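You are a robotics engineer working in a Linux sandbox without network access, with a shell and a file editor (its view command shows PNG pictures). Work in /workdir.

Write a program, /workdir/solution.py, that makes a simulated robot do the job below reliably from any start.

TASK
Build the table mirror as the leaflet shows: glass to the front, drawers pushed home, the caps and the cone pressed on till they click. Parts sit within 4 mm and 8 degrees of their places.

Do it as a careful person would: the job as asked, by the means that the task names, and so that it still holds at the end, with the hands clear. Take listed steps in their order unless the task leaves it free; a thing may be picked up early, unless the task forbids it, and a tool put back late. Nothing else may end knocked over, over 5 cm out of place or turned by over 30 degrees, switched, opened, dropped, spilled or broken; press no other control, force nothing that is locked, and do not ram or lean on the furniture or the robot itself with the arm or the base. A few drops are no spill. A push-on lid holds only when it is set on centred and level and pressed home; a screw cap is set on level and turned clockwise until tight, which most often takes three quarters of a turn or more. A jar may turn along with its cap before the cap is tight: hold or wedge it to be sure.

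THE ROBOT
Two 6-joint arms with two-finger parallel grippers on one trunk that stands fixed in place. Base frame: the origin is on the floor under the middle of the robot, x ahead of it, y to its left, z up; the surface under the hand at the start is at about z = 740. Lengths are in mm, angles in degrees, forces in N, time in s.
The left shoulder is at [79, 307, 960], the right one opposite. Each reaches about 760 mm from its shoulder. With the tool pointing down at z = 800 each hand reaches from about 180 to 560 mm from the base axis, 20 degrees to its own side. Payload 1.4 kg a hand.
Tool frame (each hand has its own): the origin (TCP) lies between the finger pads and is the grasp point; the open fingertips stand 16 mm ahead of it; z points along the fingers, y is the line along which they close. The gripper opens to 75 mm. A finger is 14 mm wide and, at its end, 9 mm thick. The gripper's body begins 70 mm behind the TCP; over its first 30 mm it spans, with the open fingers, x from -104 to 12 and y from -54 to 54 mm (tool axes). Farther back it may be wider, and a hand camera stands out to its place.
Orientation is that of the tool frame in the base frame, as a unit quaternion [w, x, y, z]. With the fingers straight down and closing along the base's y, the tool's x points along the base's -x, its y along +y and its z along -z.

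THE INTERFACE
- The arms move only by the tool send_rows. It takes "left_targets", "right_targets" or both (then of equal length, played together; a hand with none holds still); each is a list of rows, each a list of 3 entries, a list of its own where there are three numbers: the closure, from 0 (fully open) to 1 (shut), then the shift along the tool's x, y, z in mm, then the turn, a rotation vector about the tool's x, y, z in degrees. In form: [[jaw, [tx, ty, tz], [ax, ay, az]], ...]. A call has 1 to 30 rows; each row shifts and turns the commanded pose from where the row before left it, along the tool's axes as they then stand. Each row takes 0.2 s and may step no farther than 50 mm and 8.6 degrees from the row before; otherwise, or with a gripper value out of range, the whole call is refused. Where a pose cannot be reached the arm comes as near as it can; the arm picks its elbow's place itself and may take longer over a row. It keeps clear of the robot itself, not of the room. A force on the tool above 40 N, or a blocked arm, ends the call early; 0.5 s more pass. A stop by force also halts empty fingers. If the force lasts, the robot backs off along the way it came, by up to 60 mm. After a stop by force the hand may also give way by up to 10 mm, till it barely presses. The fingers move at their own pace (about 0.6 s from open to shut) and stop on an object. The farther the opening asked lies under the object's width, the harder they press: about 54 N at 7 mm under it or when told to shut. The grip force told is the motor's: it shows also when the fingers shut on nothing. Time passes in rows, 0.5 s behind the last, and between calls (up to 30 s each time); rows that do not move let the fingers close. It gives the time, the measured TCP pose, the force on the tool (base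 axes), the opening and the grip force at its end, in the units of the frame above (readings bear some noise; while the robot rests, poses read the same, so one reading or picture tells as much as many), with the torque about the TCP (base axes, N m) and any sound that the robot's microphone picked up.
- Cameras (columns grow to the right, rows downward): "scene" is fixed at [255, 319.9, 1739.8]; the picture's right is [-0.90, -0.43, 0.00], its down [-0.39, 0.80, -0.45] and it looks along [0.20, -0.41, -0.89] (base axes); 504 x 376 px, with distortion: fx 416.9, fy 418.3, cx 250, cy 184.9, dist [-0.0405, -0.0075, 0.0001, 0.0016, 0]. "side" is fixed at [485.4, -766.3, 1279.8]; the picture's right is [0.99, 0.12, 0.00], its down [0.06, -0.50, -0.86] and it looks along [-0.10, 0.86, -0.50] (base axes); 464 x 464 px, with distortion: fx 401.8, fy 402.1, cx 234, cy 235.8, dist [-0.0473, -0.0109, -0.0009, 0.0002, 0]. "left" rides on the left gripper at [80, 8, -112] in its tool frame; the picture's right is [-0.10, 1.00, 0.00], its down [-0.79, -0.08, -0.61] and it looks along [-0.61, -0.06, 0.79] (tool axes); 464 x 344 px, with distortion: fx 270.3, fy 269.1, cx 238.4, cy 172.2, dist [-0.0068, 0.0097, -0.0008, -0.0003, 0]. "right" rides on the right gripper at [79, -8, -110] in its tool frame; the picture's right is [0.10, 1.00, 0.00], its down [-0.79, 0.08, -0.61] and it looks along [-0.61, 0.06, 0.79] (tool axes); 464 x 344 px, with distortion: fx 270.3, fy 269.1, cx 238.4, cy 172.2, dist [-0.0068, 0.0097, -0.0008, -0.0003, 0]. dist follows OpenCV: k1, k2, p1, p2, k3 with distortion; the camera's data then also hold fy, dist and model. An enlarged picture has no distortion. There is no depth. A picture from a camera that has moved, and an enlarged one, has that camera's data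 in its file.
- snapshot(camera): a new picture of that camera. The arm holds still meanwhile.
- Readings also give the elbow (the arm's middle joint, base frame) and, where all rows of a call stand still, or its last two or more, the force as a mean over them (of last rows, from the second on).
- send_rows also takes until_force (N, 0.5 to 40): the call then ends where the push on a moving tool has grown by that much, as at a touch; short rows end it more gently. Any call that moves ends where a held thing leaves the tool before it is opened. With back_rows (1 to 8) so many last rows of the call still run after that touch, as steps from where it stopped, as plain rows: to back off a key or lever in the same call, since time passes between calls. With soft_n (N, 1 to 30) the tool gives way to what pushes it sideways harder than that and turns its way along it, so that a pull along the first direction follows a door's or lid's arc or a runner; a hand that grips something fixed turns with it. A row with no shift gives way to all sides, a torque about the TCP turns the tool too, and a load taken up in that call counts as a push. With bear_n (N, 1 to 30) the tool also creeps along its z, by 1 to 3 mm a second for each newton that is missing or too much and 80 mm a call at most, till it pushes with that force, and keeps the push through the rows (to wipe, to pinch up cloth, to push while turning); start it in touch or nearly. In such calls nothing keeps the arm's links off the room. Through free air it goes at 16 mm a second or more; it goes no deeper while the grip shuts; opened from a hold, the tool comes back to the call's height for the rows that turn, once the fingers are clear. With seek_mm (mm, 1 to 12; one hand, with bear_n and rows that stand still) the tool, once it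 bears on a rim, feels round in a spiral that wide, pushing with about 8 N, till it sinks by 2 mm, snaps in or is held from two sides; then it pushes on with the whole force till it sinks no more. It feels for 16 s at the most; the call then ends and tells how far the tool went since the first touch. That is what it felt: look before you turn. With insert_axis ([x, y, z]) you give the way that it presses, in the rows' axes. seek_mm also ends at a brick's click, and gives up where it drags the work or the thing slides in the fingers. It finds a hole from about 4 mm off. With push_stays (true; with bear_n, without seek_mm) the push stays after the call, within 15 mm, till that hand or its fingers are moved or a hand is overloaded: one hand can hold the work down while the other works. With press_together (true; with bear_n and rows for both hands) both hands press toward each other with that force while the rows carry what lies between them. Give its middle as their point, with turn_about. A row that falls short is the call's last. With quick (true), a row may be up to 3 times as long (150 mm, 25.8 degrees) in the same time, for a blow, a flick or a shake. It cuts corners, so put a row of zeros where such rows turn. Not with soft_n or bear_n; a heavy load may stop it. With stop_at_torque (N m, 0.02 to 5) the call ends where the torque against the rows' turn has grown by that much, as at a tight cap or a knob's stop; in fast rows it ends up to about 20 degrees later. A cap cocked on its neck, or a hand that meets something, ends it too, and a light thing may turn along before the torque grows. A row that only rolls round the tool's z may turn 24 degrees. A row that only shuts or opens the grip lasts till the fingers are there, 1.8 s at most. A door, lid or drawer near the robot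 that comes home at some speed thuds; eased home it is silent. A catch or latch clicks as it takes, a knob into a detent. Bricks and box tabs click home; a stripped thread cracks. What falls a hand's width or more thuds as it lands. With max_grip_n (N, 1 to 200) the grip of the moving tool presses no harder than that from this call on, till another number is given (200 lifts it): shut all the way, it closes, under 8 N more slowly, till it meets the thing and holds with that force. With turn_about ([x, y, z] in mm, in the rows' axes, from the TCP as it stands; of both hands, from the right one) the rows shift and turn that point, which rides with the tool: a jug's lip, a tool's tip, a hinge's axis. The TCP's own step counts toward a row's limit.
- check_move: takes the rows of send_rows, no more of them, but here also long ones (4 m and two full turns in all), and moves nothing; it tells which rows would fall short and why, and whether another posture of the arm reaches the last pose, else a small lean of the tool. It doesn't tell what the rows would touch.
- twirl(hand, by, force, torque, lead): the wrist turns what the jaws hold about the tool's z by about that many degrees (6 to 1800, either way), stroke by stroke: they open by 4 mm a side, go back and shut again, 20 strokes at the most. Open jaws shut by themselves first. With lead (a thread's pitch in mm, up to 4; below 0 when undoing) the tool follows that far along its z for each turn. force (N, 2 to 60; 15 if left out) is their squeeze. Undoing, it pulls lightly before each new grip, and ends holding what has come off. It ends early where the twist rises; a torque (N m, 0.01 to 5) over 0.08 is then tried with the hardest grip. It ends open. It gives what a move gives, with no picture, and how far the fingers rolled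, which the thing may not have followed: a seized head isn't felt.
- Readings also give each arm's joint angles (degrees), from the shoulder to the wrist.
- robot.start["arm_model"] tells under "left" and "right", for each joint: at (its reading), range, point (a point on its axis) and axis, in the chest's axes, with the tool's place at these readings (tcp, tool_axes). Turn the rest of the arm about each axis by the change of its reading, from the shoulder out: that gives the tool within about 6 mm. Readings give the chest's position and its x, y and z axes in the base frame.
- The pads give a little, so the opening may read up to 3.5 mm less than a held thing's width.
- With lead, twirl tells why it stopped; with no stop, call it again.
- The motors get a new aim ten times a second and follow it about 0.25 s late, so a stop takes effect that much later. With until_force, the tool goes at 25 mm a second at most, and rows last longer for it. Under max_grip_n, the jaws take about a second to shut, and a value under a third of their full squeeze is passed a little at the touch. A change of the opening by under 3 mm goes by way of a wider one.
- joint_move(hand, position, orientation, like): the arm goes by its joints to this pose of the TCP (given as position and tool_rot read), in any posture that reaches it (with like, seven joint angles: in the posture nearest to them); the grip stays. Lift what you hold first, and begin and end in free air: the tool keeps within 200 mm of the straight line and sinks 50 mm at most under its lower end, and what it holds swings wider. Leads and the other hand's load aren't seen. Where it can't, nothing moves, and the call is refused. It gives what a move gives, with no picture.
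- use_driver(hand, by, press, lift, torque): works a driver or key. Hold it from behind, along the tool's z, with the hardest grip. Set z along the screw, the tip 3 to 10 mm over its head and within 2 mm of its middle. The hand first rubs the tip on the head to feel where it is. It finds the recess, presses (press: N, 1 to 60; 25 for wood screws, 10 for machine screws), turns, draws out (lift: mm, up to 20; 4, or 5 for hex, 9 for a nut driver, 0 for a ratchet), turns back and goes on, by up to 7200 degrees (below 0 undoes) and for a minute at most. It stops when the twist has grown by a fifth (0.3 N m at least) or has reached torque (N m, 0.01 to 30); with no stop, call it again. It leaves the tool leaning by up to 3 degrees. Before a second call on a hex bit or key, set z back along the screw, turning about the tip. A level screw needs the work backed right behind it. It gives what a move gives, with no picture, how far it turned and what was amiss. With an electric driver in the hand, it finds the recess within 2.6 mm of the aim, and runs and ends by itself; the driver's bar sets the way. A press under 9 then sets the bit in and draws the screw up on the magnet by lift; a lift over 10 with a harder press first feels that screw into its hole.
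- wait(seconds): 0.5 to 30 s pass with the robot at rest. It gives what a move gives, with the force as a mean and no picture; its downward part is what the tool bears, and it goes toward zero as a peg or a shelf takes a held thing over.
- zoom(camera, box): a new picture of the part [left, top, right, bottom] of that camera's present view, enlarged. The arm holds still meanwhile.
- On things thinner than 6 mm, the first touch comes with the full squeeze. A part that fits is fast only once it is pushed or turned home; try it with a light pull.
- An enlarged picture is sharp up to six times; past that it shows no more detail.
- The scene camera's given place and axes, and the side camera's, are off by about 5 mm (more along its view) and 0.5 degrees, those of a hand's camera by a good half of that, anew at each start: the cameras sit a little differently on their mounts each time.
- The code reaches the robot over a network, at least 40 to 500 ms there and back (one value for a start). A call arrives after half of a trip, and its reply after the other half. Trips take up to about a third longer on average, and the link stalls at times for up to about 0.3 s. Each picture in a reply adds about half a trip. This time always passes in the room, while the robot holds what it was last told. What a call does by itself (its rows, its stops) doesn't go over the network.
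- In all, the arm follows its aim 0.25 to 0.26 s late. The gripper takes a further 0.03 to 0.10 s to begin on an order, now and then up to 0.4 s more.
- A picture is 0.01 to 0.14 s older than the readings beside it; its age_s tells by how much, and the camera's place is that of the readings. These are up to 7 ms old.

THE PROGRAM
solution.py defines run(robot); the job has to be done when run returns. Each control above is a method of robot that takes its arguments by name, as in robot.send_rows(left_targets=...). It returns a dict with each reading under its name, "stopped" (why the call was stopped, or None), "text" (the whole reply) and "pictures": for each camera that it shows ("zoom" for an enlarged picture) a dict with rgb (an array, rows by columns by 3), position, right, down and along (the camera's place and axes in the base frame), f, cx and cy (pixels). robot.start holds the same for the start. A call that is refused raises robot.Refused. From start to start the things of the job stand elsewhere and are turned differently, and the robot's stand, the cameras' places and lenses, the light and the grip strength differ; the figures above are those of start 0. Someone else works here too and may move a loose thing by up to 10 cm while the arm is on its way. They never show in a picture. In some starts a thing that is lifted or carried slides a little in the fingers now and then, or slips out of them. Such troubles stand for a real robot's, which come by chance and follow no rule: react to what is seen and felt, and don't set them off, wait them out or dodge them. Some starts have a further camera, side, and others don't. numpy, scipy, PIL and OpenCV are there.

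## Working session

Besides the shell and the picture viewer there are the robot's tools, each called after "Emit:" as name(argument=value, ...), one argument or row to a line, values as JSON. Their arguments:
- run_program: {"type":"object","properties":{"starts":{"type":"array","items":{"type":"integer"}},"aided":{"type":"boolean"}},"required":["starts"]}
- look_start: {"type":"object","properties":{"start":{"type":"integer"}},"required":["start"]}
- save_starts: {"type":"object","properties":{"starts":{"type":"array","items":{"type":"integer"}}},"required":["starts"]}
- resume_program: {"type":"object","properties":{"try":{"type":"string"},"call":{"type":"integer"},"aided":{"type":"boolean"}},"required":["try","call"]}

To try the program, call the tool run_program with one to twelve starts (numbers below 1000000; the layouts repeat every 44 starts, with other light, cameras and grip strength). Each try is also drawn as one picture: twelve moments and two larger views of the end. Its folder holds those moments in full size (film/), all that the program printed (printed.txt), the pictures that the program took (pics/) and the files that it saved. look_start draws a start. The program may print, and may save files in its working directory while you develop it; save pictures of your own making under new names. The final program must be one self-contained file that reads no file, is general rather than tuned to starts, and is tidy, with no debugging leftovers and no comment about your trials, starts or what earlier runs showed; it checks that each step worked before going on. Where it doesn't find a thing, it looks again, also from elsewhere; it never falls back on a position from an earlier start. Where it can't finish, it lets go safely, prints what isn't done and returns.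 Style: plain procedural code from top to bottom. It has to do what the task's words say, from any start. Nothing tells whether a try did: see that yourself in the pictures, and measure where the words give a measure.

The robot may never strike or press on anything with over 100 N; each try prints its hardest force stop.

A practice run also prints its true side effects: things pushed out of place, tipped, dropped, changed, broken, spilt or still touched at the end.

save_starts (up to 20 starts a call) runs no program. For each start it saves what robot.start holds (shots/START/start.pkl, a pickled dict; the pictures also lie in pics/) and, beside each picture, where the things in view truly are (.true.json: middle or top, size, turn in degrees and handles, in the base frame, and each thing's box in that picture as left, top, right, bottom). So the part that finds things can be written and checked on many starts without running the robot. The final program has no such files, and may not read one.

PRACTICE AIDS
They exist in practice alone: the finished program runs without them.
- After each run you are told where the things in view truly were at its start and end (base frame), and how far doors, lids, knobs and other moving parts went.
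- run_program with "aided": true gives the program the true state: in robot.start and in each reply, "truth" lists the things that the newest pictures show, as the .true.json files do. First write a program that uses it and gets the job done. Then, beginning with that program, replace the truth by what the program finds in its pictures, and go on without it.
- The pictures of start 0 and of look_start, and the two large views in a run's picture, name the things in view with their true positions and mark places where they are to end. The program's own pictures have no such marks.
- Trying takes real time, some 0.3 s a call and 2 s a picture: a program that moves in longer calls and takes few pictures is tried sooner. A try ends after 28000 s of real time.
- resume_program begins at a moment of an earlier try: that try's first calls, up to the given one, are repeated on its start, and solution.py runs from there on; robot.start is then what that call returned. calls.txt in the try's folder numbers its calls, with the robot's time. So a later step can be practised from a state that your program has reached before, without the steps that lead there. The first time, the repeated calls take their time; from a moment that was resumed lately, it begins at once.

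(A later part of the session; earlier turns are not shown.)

Emit:
run_program(
  starts=[2,4,6,7,9,10,11,12],
  aided=true,
)

```text
start 2: the program ran to its end; ended at 1428 s after 962 calls; force stops 0; side effects: none; picture: runs/025_start2/film.png
truly, at the start (base frame, mm): cream drawer chest middle [433.0, 42.0, 785.0], turned 171.0 degrees; green mini drawer middle [422.0, 273.0, 765.0], turned -93.0 degrees; pink mini drawer middle [569.0, 265.0, 765.0], turned -93.0 degrees; purple mini drawer middle [417.0, 184.0, 765.0], turned -93.0 degrees; gold mirror post middle [480.0, -151.0, 805.0], turned -93.0 degrees; gold mirror post middle [475.0, -231.0, 805.0], turned -93.0 degrees; round pink mirror middle [568.0, -196.0, 812.0], turned -93.0 degrees; blue earring dish middle [701.0, 305.0, 748.0], turned -9.0 degrees; white post cap middle [363.0, -130.0, 759.0], turned 160.0 degrees; white post cap middle [378.0, -180.0, 759.0], turned -93.0 degrees; yellow ring cone middle [375.0, -240.0, 773.0], turned -93.0 degrees; wooden parts stand middle [523.0, -193.0, 781.0], turned -93.0 degrees; green felt board middle [480.0, 15.0, 744.0], turned -93.0 degrees; white washing basket middle [575.0, 490.0, 785.0], turned 180.0 degrees; lilac t-shirt middle [598.0, 498.0, 788.0]; folded lilac t-shirt middle [519.0, -484.0, 769.0], turned -89.0 degrees
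truly, at the end (base frame, mm): cream drawer chest middle [446.0, -28.0, 785.0], turned -123.0 degrees; green mini drawer middle [476.0, 30.0, 777.0], turned -124.0 degrees; pink mini drawer middle [440.0, -23.0, 777.0], turned -124.0 degrees; purple mini drawer middle [405.0, -77.0, 777.0], turned -123.0 degrees; gold mirror post middle [481.0, -152.0, 805.0], turned -93.0 degrees; gold mirror post middle [477.0, -232.0, 805.0], turned -93.0 degrees; round pink mirror middle [569.0, -197.0, 812.0], turned -93.0 degrees; blue earring dish middle [376.0, 291.0, 756.0], turned -71.0 degrees; white post cap middle [364.0, -131.0, 759.0], turned 160.0 degrees; white post cap middle [379.0, -181.0, 759.0], turned -93.0 degrees; yellow ring cone middle [400.0, -57.0, 825.0], turned 158.0 degrees; folded lilac t-shirt middle [519.0, -484.0, 769.0], turned -89.0 degrees
Trouble: the dish does not go into its seat
Trouble: the dish does not go into its seat
Trouble: the dish does not go into its seat
Trouble: the dish does not go into its seat
Trouble: the dish does not go into its seat
Trouble: the dish does not go into its seat
Not done: mirror, post 1, post 2, dish, cap 1, cap 2

start 4: the program ran to its end; ended at 668 s after 395 calls; force stops 0; side effects: none; picture: runs/025_start4/film.png
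truly, at the start (base frame, mm): cream drawer chest middle [440.0, 40.0, 785.0], turned -146.0 degrees; green mini drawer middle [351.0, 298.0, 765.0], turned -90.0 degrees; pink mini drawer middle [498.0, 299.0, 765.0], turned -90.0 degrees; purple mini drawer middle [352.0, 208.0, 765.0], turned -90.0 degrees; gold mirror post middle [436.0, -122.0, 805.0], turned -90.0 degrees; gold mirror post middle [437.0, -202.0, 805.0], turned -90.0 degrees; round pink mirror middle [527.0, -161.0, 812.0], turned -90.0 degrees; blue earring dish middle [584.0, 226.0, 753.0], turned -10.0 degrees; white post cap middle [336.0, -98.0, 759.0], turned -90.0 degrees; white post cap middle [336.0, -139.0, 759.0], turned -172.0 degrees; yellow ring cone middle [355.0, -217.0, 773.0], turned -93.0 degrees; green felt board middle [425.0, 43.0, 744.0], turned -90.0 degrees; folded lilac t-shirt middle [469.0, -484.0, 769.0], turned -89.0 degrees; folded lilac t-shirt middle [486.0, -479.0, 749.0], turned -91.0 degrees; wooden parts stand middle [482.0, -161.0, 781.0], turned -90.0 degrees
truly, at the end (base frame, mm): cream drawer chest middle [440.0, 40.0, 785.0], turned -146.0 degrees; green mini drawer middle [488.0, 83.0, 777.0], turned -147.0 degrees; pink mini drawer middle [436.0, 46.0, 777.0], turned -144.0 degrees; purple mini drawer middle [383.0, 10.0, 777.0], turned -146.0 degrees; gold mirror post middle [516.0, 60.0, 853.0], turned 34.0 degrees; gold mirror post middle [394.0, -23.0, 853.0], turned -146.0 degrees; round pink mirror middle [456.0, 19.0, 885.0], turned -146.0 degrees; blue earring dish middle [463.0, 77.0, 808.0], turned -83.0 degrees; white post cap middle [393.0, -24.0, 910.0], turned -176.0 degrees; white post cap middle [516.0, 60.0, 910.0], turned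 -79.0 degrees; yellow ring cone middle [387.0, 30.0, 825.0], turned 135.0 degrees; folded lilac t-shirt middle [469.0, -484.0, 769.0], turned -89.0 degrees; folded lilac t-shirt middle [486.0, -479.0, 749.0], turned -91.0 degrees
The mirror is built.

start 6: the program ran to its end; ended at 860 s after 563 calls; force stops 0; side effects: none; picture: runs/025_start6/film.png
truly, at the start (base frame, mm): cream drawer chest middle [453.0, 69.0, 785.0], turned -31.0 degrees; green mini drawer middle [381.0, 299.0, 765.0], turned -94.0 degrees; pink mini drawer middle [549.0, 290.0, 765.0], turned -9.0 degrees; purple mini drawer middle [374.0, 209.0, 765.0], turned -94.0 degrees; gold mirror post middle [433.0, -126.0, 805.0], turned -94.0 degrees; gold mirror post middle [428.0, -206.0, 805.0], turned -94.0 degrees; round pink mirror middle [520.0, -172.0, 812.0], turned -94.0 degrees; blue earring dish middle [278.0, 15.0, 755.0], turned 154.0 degrees; white post cap middle [335.0, -94.0, 759.0], turned -94.0 degrees; white post cap middle [331.0, -154.0, 759.0], turned -94.0 degrees; yellow ring cone middle [327.0, -214.0, 773.0], turned -94.0 degrees; folded lilac t-shirt middle [469.0, -484.0, 769.0], turned -89.0 degrees; folded lilac t-shirt middle [486.0, -479.0, 749.0], turned -91.0 degrees; white washing basket middle [525.0, 490.0, 785.0], turned -180.0 degrees; lilac t-shirt middle [547.0, 498.0, 788.0]; wooden parts stand middle [476.0, -169.0, 781.0], turned -94.0 degrees
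truly, at the end (base frame, mm): cream drawer chest middle [483.0, 32.0, 785.0], turned -94.0 degrees; green mini drawer middle [480.0, 96.0, 777.0], turned -94.0 degrees; pink mini drawer middle [475.0, 33.0, 777.0], turned -95.0 degrees; purple mini drawer middle [472.0, -31.0, 777.0], turned -93.0 degrees; gold mirror post middle [513.0, 105.0, 853.0], turned -94.0 degrees; gold mirror post middle [504.0, -43.0, 853.0], turned -94.0 degrees; round pink mirror middle [509.0, 32.0, 885.0], turned -94.0 degrees; blue earring dish middle [466.0, 73.0, 808.0], turned 133.0 degrees; white post cap middle [504.0, -43.0, 910.0], turned -68.0 degrees; white post cap middle [513.0, 105.0, 910.0], turned -52.0 degrees; yellow ring cone middle [457.0, -16.0, 825.0], turned -172.0 degrees; folded lilac t-shirt middle [469.0, -484.0, 769.0], turned -89.0 degrees; folded lilac t-shirt middle [486.0, -479.0, 749.0], turned -91.0 degrees
Trouble: not well seated: green drawer
The mirror is built.

start 7: the program ran to its end; ended at 707 s after 459 calls; force stops 0; side effects: none; picture: runs/025_start7/film.png
truly, at the start (base frame, mm): cream drawer chest middle [546.0, 47.0, 785.0], turned -98.0 degrees; green mini drawer middle [342.0, 296.0, 765.0], turned -90.0 degrees; pink mini drawer middle [489.0, 297.0, 765.0], turned -90.0 degrees; purple mini drawer middle [343.0, 206.0, 765.0], turned -90.0 degrees; gold mirror post middle [428.0, -123.0, 805.0], turned -90.0 degrees; gold mirror post middle [429.0, -203.0, 805.0], turned -90.0 degrees; round pink mirror middle [518.0, -162.0, 812.0], turned -90.0 degrees; blue earring dish middle [442.0, 199.0, 756.0], turned -138.0 degrees; white post cap middle [328.0, -99.0, 759.0], turned -90.0 degrees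; white post cap middle [322.0, -168.0, 759.0], turned 88.0 degrees; yellow ring cone middle [329.0, -219.0, 773.0], turned -90.0 degrees; green felt board middle [417.0, 42.0, 744.0], turned -90.0 degrees; folded lilac t-shirt middle [469.0, -484.0, 769.0], turned -89.0 degrees; folded lilac t-shirt middle [486.0, -479.0, 749.0], turned -91.0 degrees; wooden parts stand middle [473.0, -163.0, 781.0], turned -90.0 degrees
truly, at the end (base frame, mm): cream drawer chest middle [477.0, 51.0, 785.0], turned -90.0 degrees; green mini drawer middle [469.0, 115.0, 777.0], turned -91.0 degrees; pink mini drawer middle [469.0, 51.0, 777.0], turned -88.0 degrees; purple mini drawer middle [471.0, -13.0, 777.0], turned -89.0 degrees; gold mirror post middle [503.0, 125.0, 853.0], turned -90.0 degrees; gold mirror post middle [504.0, -23.0, 853.0], turned -89.0 degrees; round pink mirror middle [504.0, 53.0, 885.0], turned -90.0 degrees; blue earring dish middle [457.0, 90.0, 808.0], turned 148.0 degrees; white post cap middle [504.0, -23.0, 910.0], turned -58.0 degrees; white post cap middle [503.0, 125.0, 910.0], turned 133.0 degrees; yellow ring cone middle [456.0, 1.0, 825.0], turned 166.0 degrees; folded lilac t-shirt middle [469.0, -484.0, 769.0], turned -89.0 degrees; folded lilac t-shirt middle [486.0, -479.0, 749.0], turned -91.0 degrees
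The mirror is built.

start 9: the program ran to its end; ended at 762 s after 483 calls; force stops 0; side effects: none; picture: runs/025_start9/film.png
truly, at the start (base frame, mm): cream drawer chest middle [351.0, -9.0, 785.0], turned 177.0 degrees; green mini drawer middle [344.0, 250.0, 765.0], turned -91.0 degrees; pink mini drawer middle [494.0, 224.0, 765.0], turned 88.0 degrees; purple mini drawer middle [343.0, 160.0, 765.0], turned -91.0 degrees; gold mirror post middle [422.0, -171.0, 805.0], turned -91.0 degrees; gold mirror post middle [421.0, -251.0, 805.0], turned -91.0 degrees; round pink mirror middle [511.0, -212.0, 812.0], turned -91.0 degrees; blue earring dish middle [528.0, 140.0, 756.0], turned -14.0 degrees; white post cap middle [336.0, -152.0, 759.0], turned -158.0 degrees; white post cap middle [321.0, -205.0, 759.0], turned -91.0 degrees; yellow ring cone middle [321.0, -265.0, 773.0], turned -91.0 degrees; wooden parts stand middle [466.0, -211.0, 781.0], turned -91.0 degrees; green felt board middle [413.0, -6.0, 744.0], turned -91.0 degrees; folded lilac t-shirt middle [469.0, -534.0, 769.0], turned -89.0 degrees; folded lilac t-shirt middle [486.0, -529.0, 749.0], turned -91.0 degrees
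truly, at the end (base frame, mm): cream drawer chest middle [463.0, -13.0, 785.0], turned -90.0 degrees; green mini drawer middle [456.0, 52.0, 777.0], turned -90.0 degrees; pink mini drawer middle [456.0, -13.0, 777.0], turned -91.0 degrees; purple mini drawer middle [456.0, -76.0, 777.0], turned -90.0 degrees; gold mirror post middle [488.0, -87.0, 853.0], turned -90.0 degrees; gold mirror post middle [489.0, 61.0, 853.0], turned -90.0 degrees; round pink mirror middle [489.0, -11.0, 885.0], turned -90.0 degrees; blue earring dish middle [443.0, 26.0, 808.0], turned -59.0 degrees; white post cap middle [488.0, -87.0, 910.0], turned -158.0 degrees; white post cap middle [489.0, 61.0, 910.0], turned -76.0 degrees; yellow ring cone middle [440.0, -63.0, 825.0], turned -60.0 degrees; folded lilac t-shirt middle [469.0, -534.0, 769.0], turned -89.0 degrees; wooden parts stand middle [466.0, -211.0, 781.0], turned -91.0 degrees; folded lilac t-shirt middle [486.0, -529.0, 749.0], turned -91.0 degrees; white washing basket middle [525.0, 440.0, 785.0], turned -180.0 degrees
Trouble: not well seated: green drawer
The mirror is built.

start 10: the program ran to its end; ended at 854 s after 540 calls; force stops 0; side effects: none; picture: runs/025_start10/film.png
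truly, at the start (base frame, mm): cream drawer chest middle [581.0, 146.0, 785.0], turned 60.0 degrees; green mini drawer middle [409.0, 332.0, 765.0], turned 65.0 degrees; pink mini drawer middle [560.0, 315.0, 765.0], turned -90.0 degrees; purple mini drawer middle [413.0, 225.0, 765.0], turned -90.0 degrees; gold mirror post middle [495.0, -105.0, 805.0], turned -90.0 degrees; gold mirror post middle [495.0, -185.0, 805.0], turned -90.0 degrees; round pink mirror middle [585.0, -145.0, 812.0], turned -90.0 degrees; blue earring dish middle [433.0, -30.0, 756.0], turned -95.0 degrees; white post cap middle [395.0, -80.0, 759.0], turned -90.0 degrees; white post cap middle [397.0, -150.0, 759.0], turned -102.0 degrees; yellow ring cone middle [395.0, -200.0, 773.0], turned -90.0 degrees; wooden parts stand middle [540.0, -145.0, 781.0], turned -90.0 degrees; green felt board middle [485.0, 60.0, 744.0], turned -90.0 degrees; white washing basket middle [575.0, 540.0, 785.0], turned -180.0 degrees; folded lilac t-shirt middle [519.0, -434.0, 769.0], turned -89.0 degrees; lilac t-shirt middle [597.0, 548.0, 788.0]
truly, at the end (base frame, mm): cream drawer chest middle [463.0, 53.0, 785.0], turned -90.0 degrees; green mini drawer middle [455.0, 117.0, 777.0], turned -89.0 degrees; pink mini drawer middle [456.0, 53.0, 777.0], turned -89.0 degrees; purple mini drawer middle [456.0, -10.0, 777.0], turned -90.0 degrees; gold mirror post middle [489.0, -20.0, 853.0], turned -90.0 degrees; gold mirror post middle [489.0, 127.0, 853.0], turned -90.0 degrees; round pink mirror middle [489.0, 54.0, 885.0], turned -90.0 degrees; blue earring dish middle [443.0, 93.0, 808.0], turned 62.0 degrees; white post cap middle [396.0, -87.0, 759.0], turned -88.0 degrees; white post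 cap middle [489.0, -20.0, 910.0], turned -86.0 degrees; yellow ring cone middle [441.0, 3.0, 825.0], turned -60.0 degrees; folded lilac t-shirt middle [519.0, -434.0, 769.0], turned -89.0 degrees; folded lilac t-shirt middle [536.0, -429.0, 749.0], turned -91.0 degrees
Trouble: the green drawer has left the fingers
Trouble: the pink drawer is not seen where it was
Trouble: the dish has left the fingers
Trouble: the cap 1 has left the fingers
Trouble: the cap 1 is not seen where it was
Trouble: the fingers did not close on the cap 1
Not done: cap 1

start 11: the program ran to its end; ended at 1269 s after 857 calls; force stops 0; side effects: none; picture: runs/025_start11/film.png
truly, at the start (base frame, mm): cream drawer chest middle [458.0, 1.0, 785.0], turned 71.0 degrees; green mini drawer middle [468.0, 243.0, 765.0], turned -92.0 degrees; pink mini drawer middle [615.0, 238.0, 765.0], turned -92.0 degrees; purple mini drawer middle [465.0, 153.0, 765.0], turned -92.0 degrees; gold mirror post middle [535.0, -180.0, 805.0], turned -92.0 degrees; gold mirror post middle [532.0, -260.0, 805.0], turned -92.0 degrees; round pink mirror middle [624.0, -223.0, 812.0], turned -92.0 degrees; blue earring dish middle [602.0, -46.0, 756.0], turned 106.0 degrees; white post cap middle [436.0, -151.0, 759.0], turned -92.0 degrees; white post cap middle [453.0, -202.0, 759.0], turned 73.0 degrees; yellow ring cone middle [451.0, -289.0, 773.0], turned 0.0 degrees; folded lilac t-shirt middle [569.0, -534.0, 769.0], turned -89.0 degrees; white washing basket middle [625.0, 440.0, 785.0], turned -180.0 degrees; lilac t-shirt middle [647.0, 448.0, 788.0]; folded lilac t-shirt middle [586.0, -529.0, 749.0], turned -91.0 degrees
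truly, at the end (base frame, mm): cream drawer chest middle [462.0, -8.0, 785.0], turned -92.0 degrees; green mini drawer middle [457.0, 57.0, 777.0], turned -92.0 degrees; pink mini drawer middle [455.0, -7.0, 777.0], turned -92.0 degrees; purple mini drawer middle [453.0, -71.0, 777.0], turned -92.0 degrees; gold mirror post middle [536.0, -180.0, 805.0], turned -92.0 degrees; gold mirror post middle [533.0, -259.0, 805.0], turned -92.0 degrees; round pink mirror middle [624.0, -223.0, 812.0], turned -92.0 degrees; blue earring dish middle [402.0, -278.0, 756.0], turned -13.0 degrees; white post cap middle [437.0, -151.0, 759.0], turned -92.0 degrees; white post cap middle [454.0, -202.0, 759.0], turned 73.0 degrees; yellow ring cone middle [438.0, -57.0, 825.0], turned -93.0 degrees
Trouble: the green drawer is not seen where it was
Trouble: the green drawer has left the fingers
Trouble: the dish does not go into its seat
Trouble: the dish does not go into its seat
Trouble: the dish does not go into its seat
Trouble: the dish does not go into its seat
Not done: mirror, post 1, post 2, dish, cap 1, cap 2

start 12: the program ran to its end; ended at 887 s after 539 calls; force stops 0; side effects: none; picture: runs/025_start12/film.png
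truly, at the start (base frame, mm): cream drawer chest middle [469.0, -79.0, 785.0], turned 39.0 degrees; green mini drawer middle [463.0, 165.0, 765.0], turned -90.0 degrees; pink mini drawer middle [610.0, 165.0, 765.0], turned -90.0 degrees; purple mini drawer middle [463.0, 75.0, 765.0], turned -90.0 degrees; gold mirror post middle [545.0, -255.0, 805.0], turned -90.0 degrees; gold mirror post middle [545.0, -335.0, 805.0], turned -90.0 degrees; round pink mirror middle [635.0, -295.0, 812.0], turned -90.0 degrees; blue earring dish middle [578.0, 62.0, 756.0], turned 85.0 degrees; white post cap middle [445.0, -230.0, 759.0], turned -90.0 degrees; white post cap middle [445.0, -290.0, 759.0], turned -90.0 degrees; yellow ring cone middle [445.0, -350.0, 773.0], turned -90.0 degrees; wooden parts stand middle [590.0, -295.0, 781.0], turned -90.0 degrees; green felt board middle [535.0, -90.0, 744.0], turned -90.0 degrees; white washing basket middle [625.0, 390.0, 785.0], turned 180.0 degrees; lilac t-shirt middle [648.0, 398.0, 788.0]; folded lilac t-shirt middle [569.0, -584.0, 769.0], turned -89.0 degrees
truly, at the end (base frame, mm): cream drawer chest middle [477.0, -106.0, 785.0], turned -100.0 degrees; green mini drawer middle [480.0, -42.0, 777.0], turned -99.0 degrees; pink mini drawer middle [471.0, -104.0, 777.0], turned -100.0 degrees; purple mini drawer middle [458.0, -168.0, 777.0], turned -99.0 degrees; gold mirror post middle [490.0, -183.0, 853.0], turned -100.0 degrees; gold mirror post middle [515.0, -38.0, 854.0], turned 80.0 degrees; round pink mirror middle [502.0, -112.0, 885.0], turned -100.0 degrees; blue earring dish middle [464.0, -64.0, 808.0], turned 105.0 degrees; white post cap middle [490.0, -183.0, 910.0], turned -99.0 degrees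; white post cap middle [515.0, -38.0, 910.0], turned -10.0 degrees; yellow ring cone middle [447.0, -152.0, 825.0], turned 170.0 degrees
Trouble: not well seated: mirror
Trouble: not well seated: mirror
The mirror is built.
```

```bash
cd /workdir; wc -l src/*; ls runs | tail -20
```

```text
      0 src/__pycache__
    342 src/cell.py
    206 src/debug.py
     63 src/dev0.py
     33 src/dev1.py
    157 src/find.py
     75 src/geo.py
     10 src/head.txt
    575 src/job.py
     56 src/kin.py
    244 src/move.py
    134 src/parts.py
    279 src/plan.py
    340 src/see.py
    131 src/shape.py
   2645 total
021_start5
021_start8
022_start1
022_start10
022_start2
022_start3
022_start4
022_start6
022_start7
022_start9
023_start9
024_start9
025_start10
025_start11
025_start12
025_start2
025_start4
025_start6
025_start7
025_start9wc: src/__pycache__: Is a directory
```

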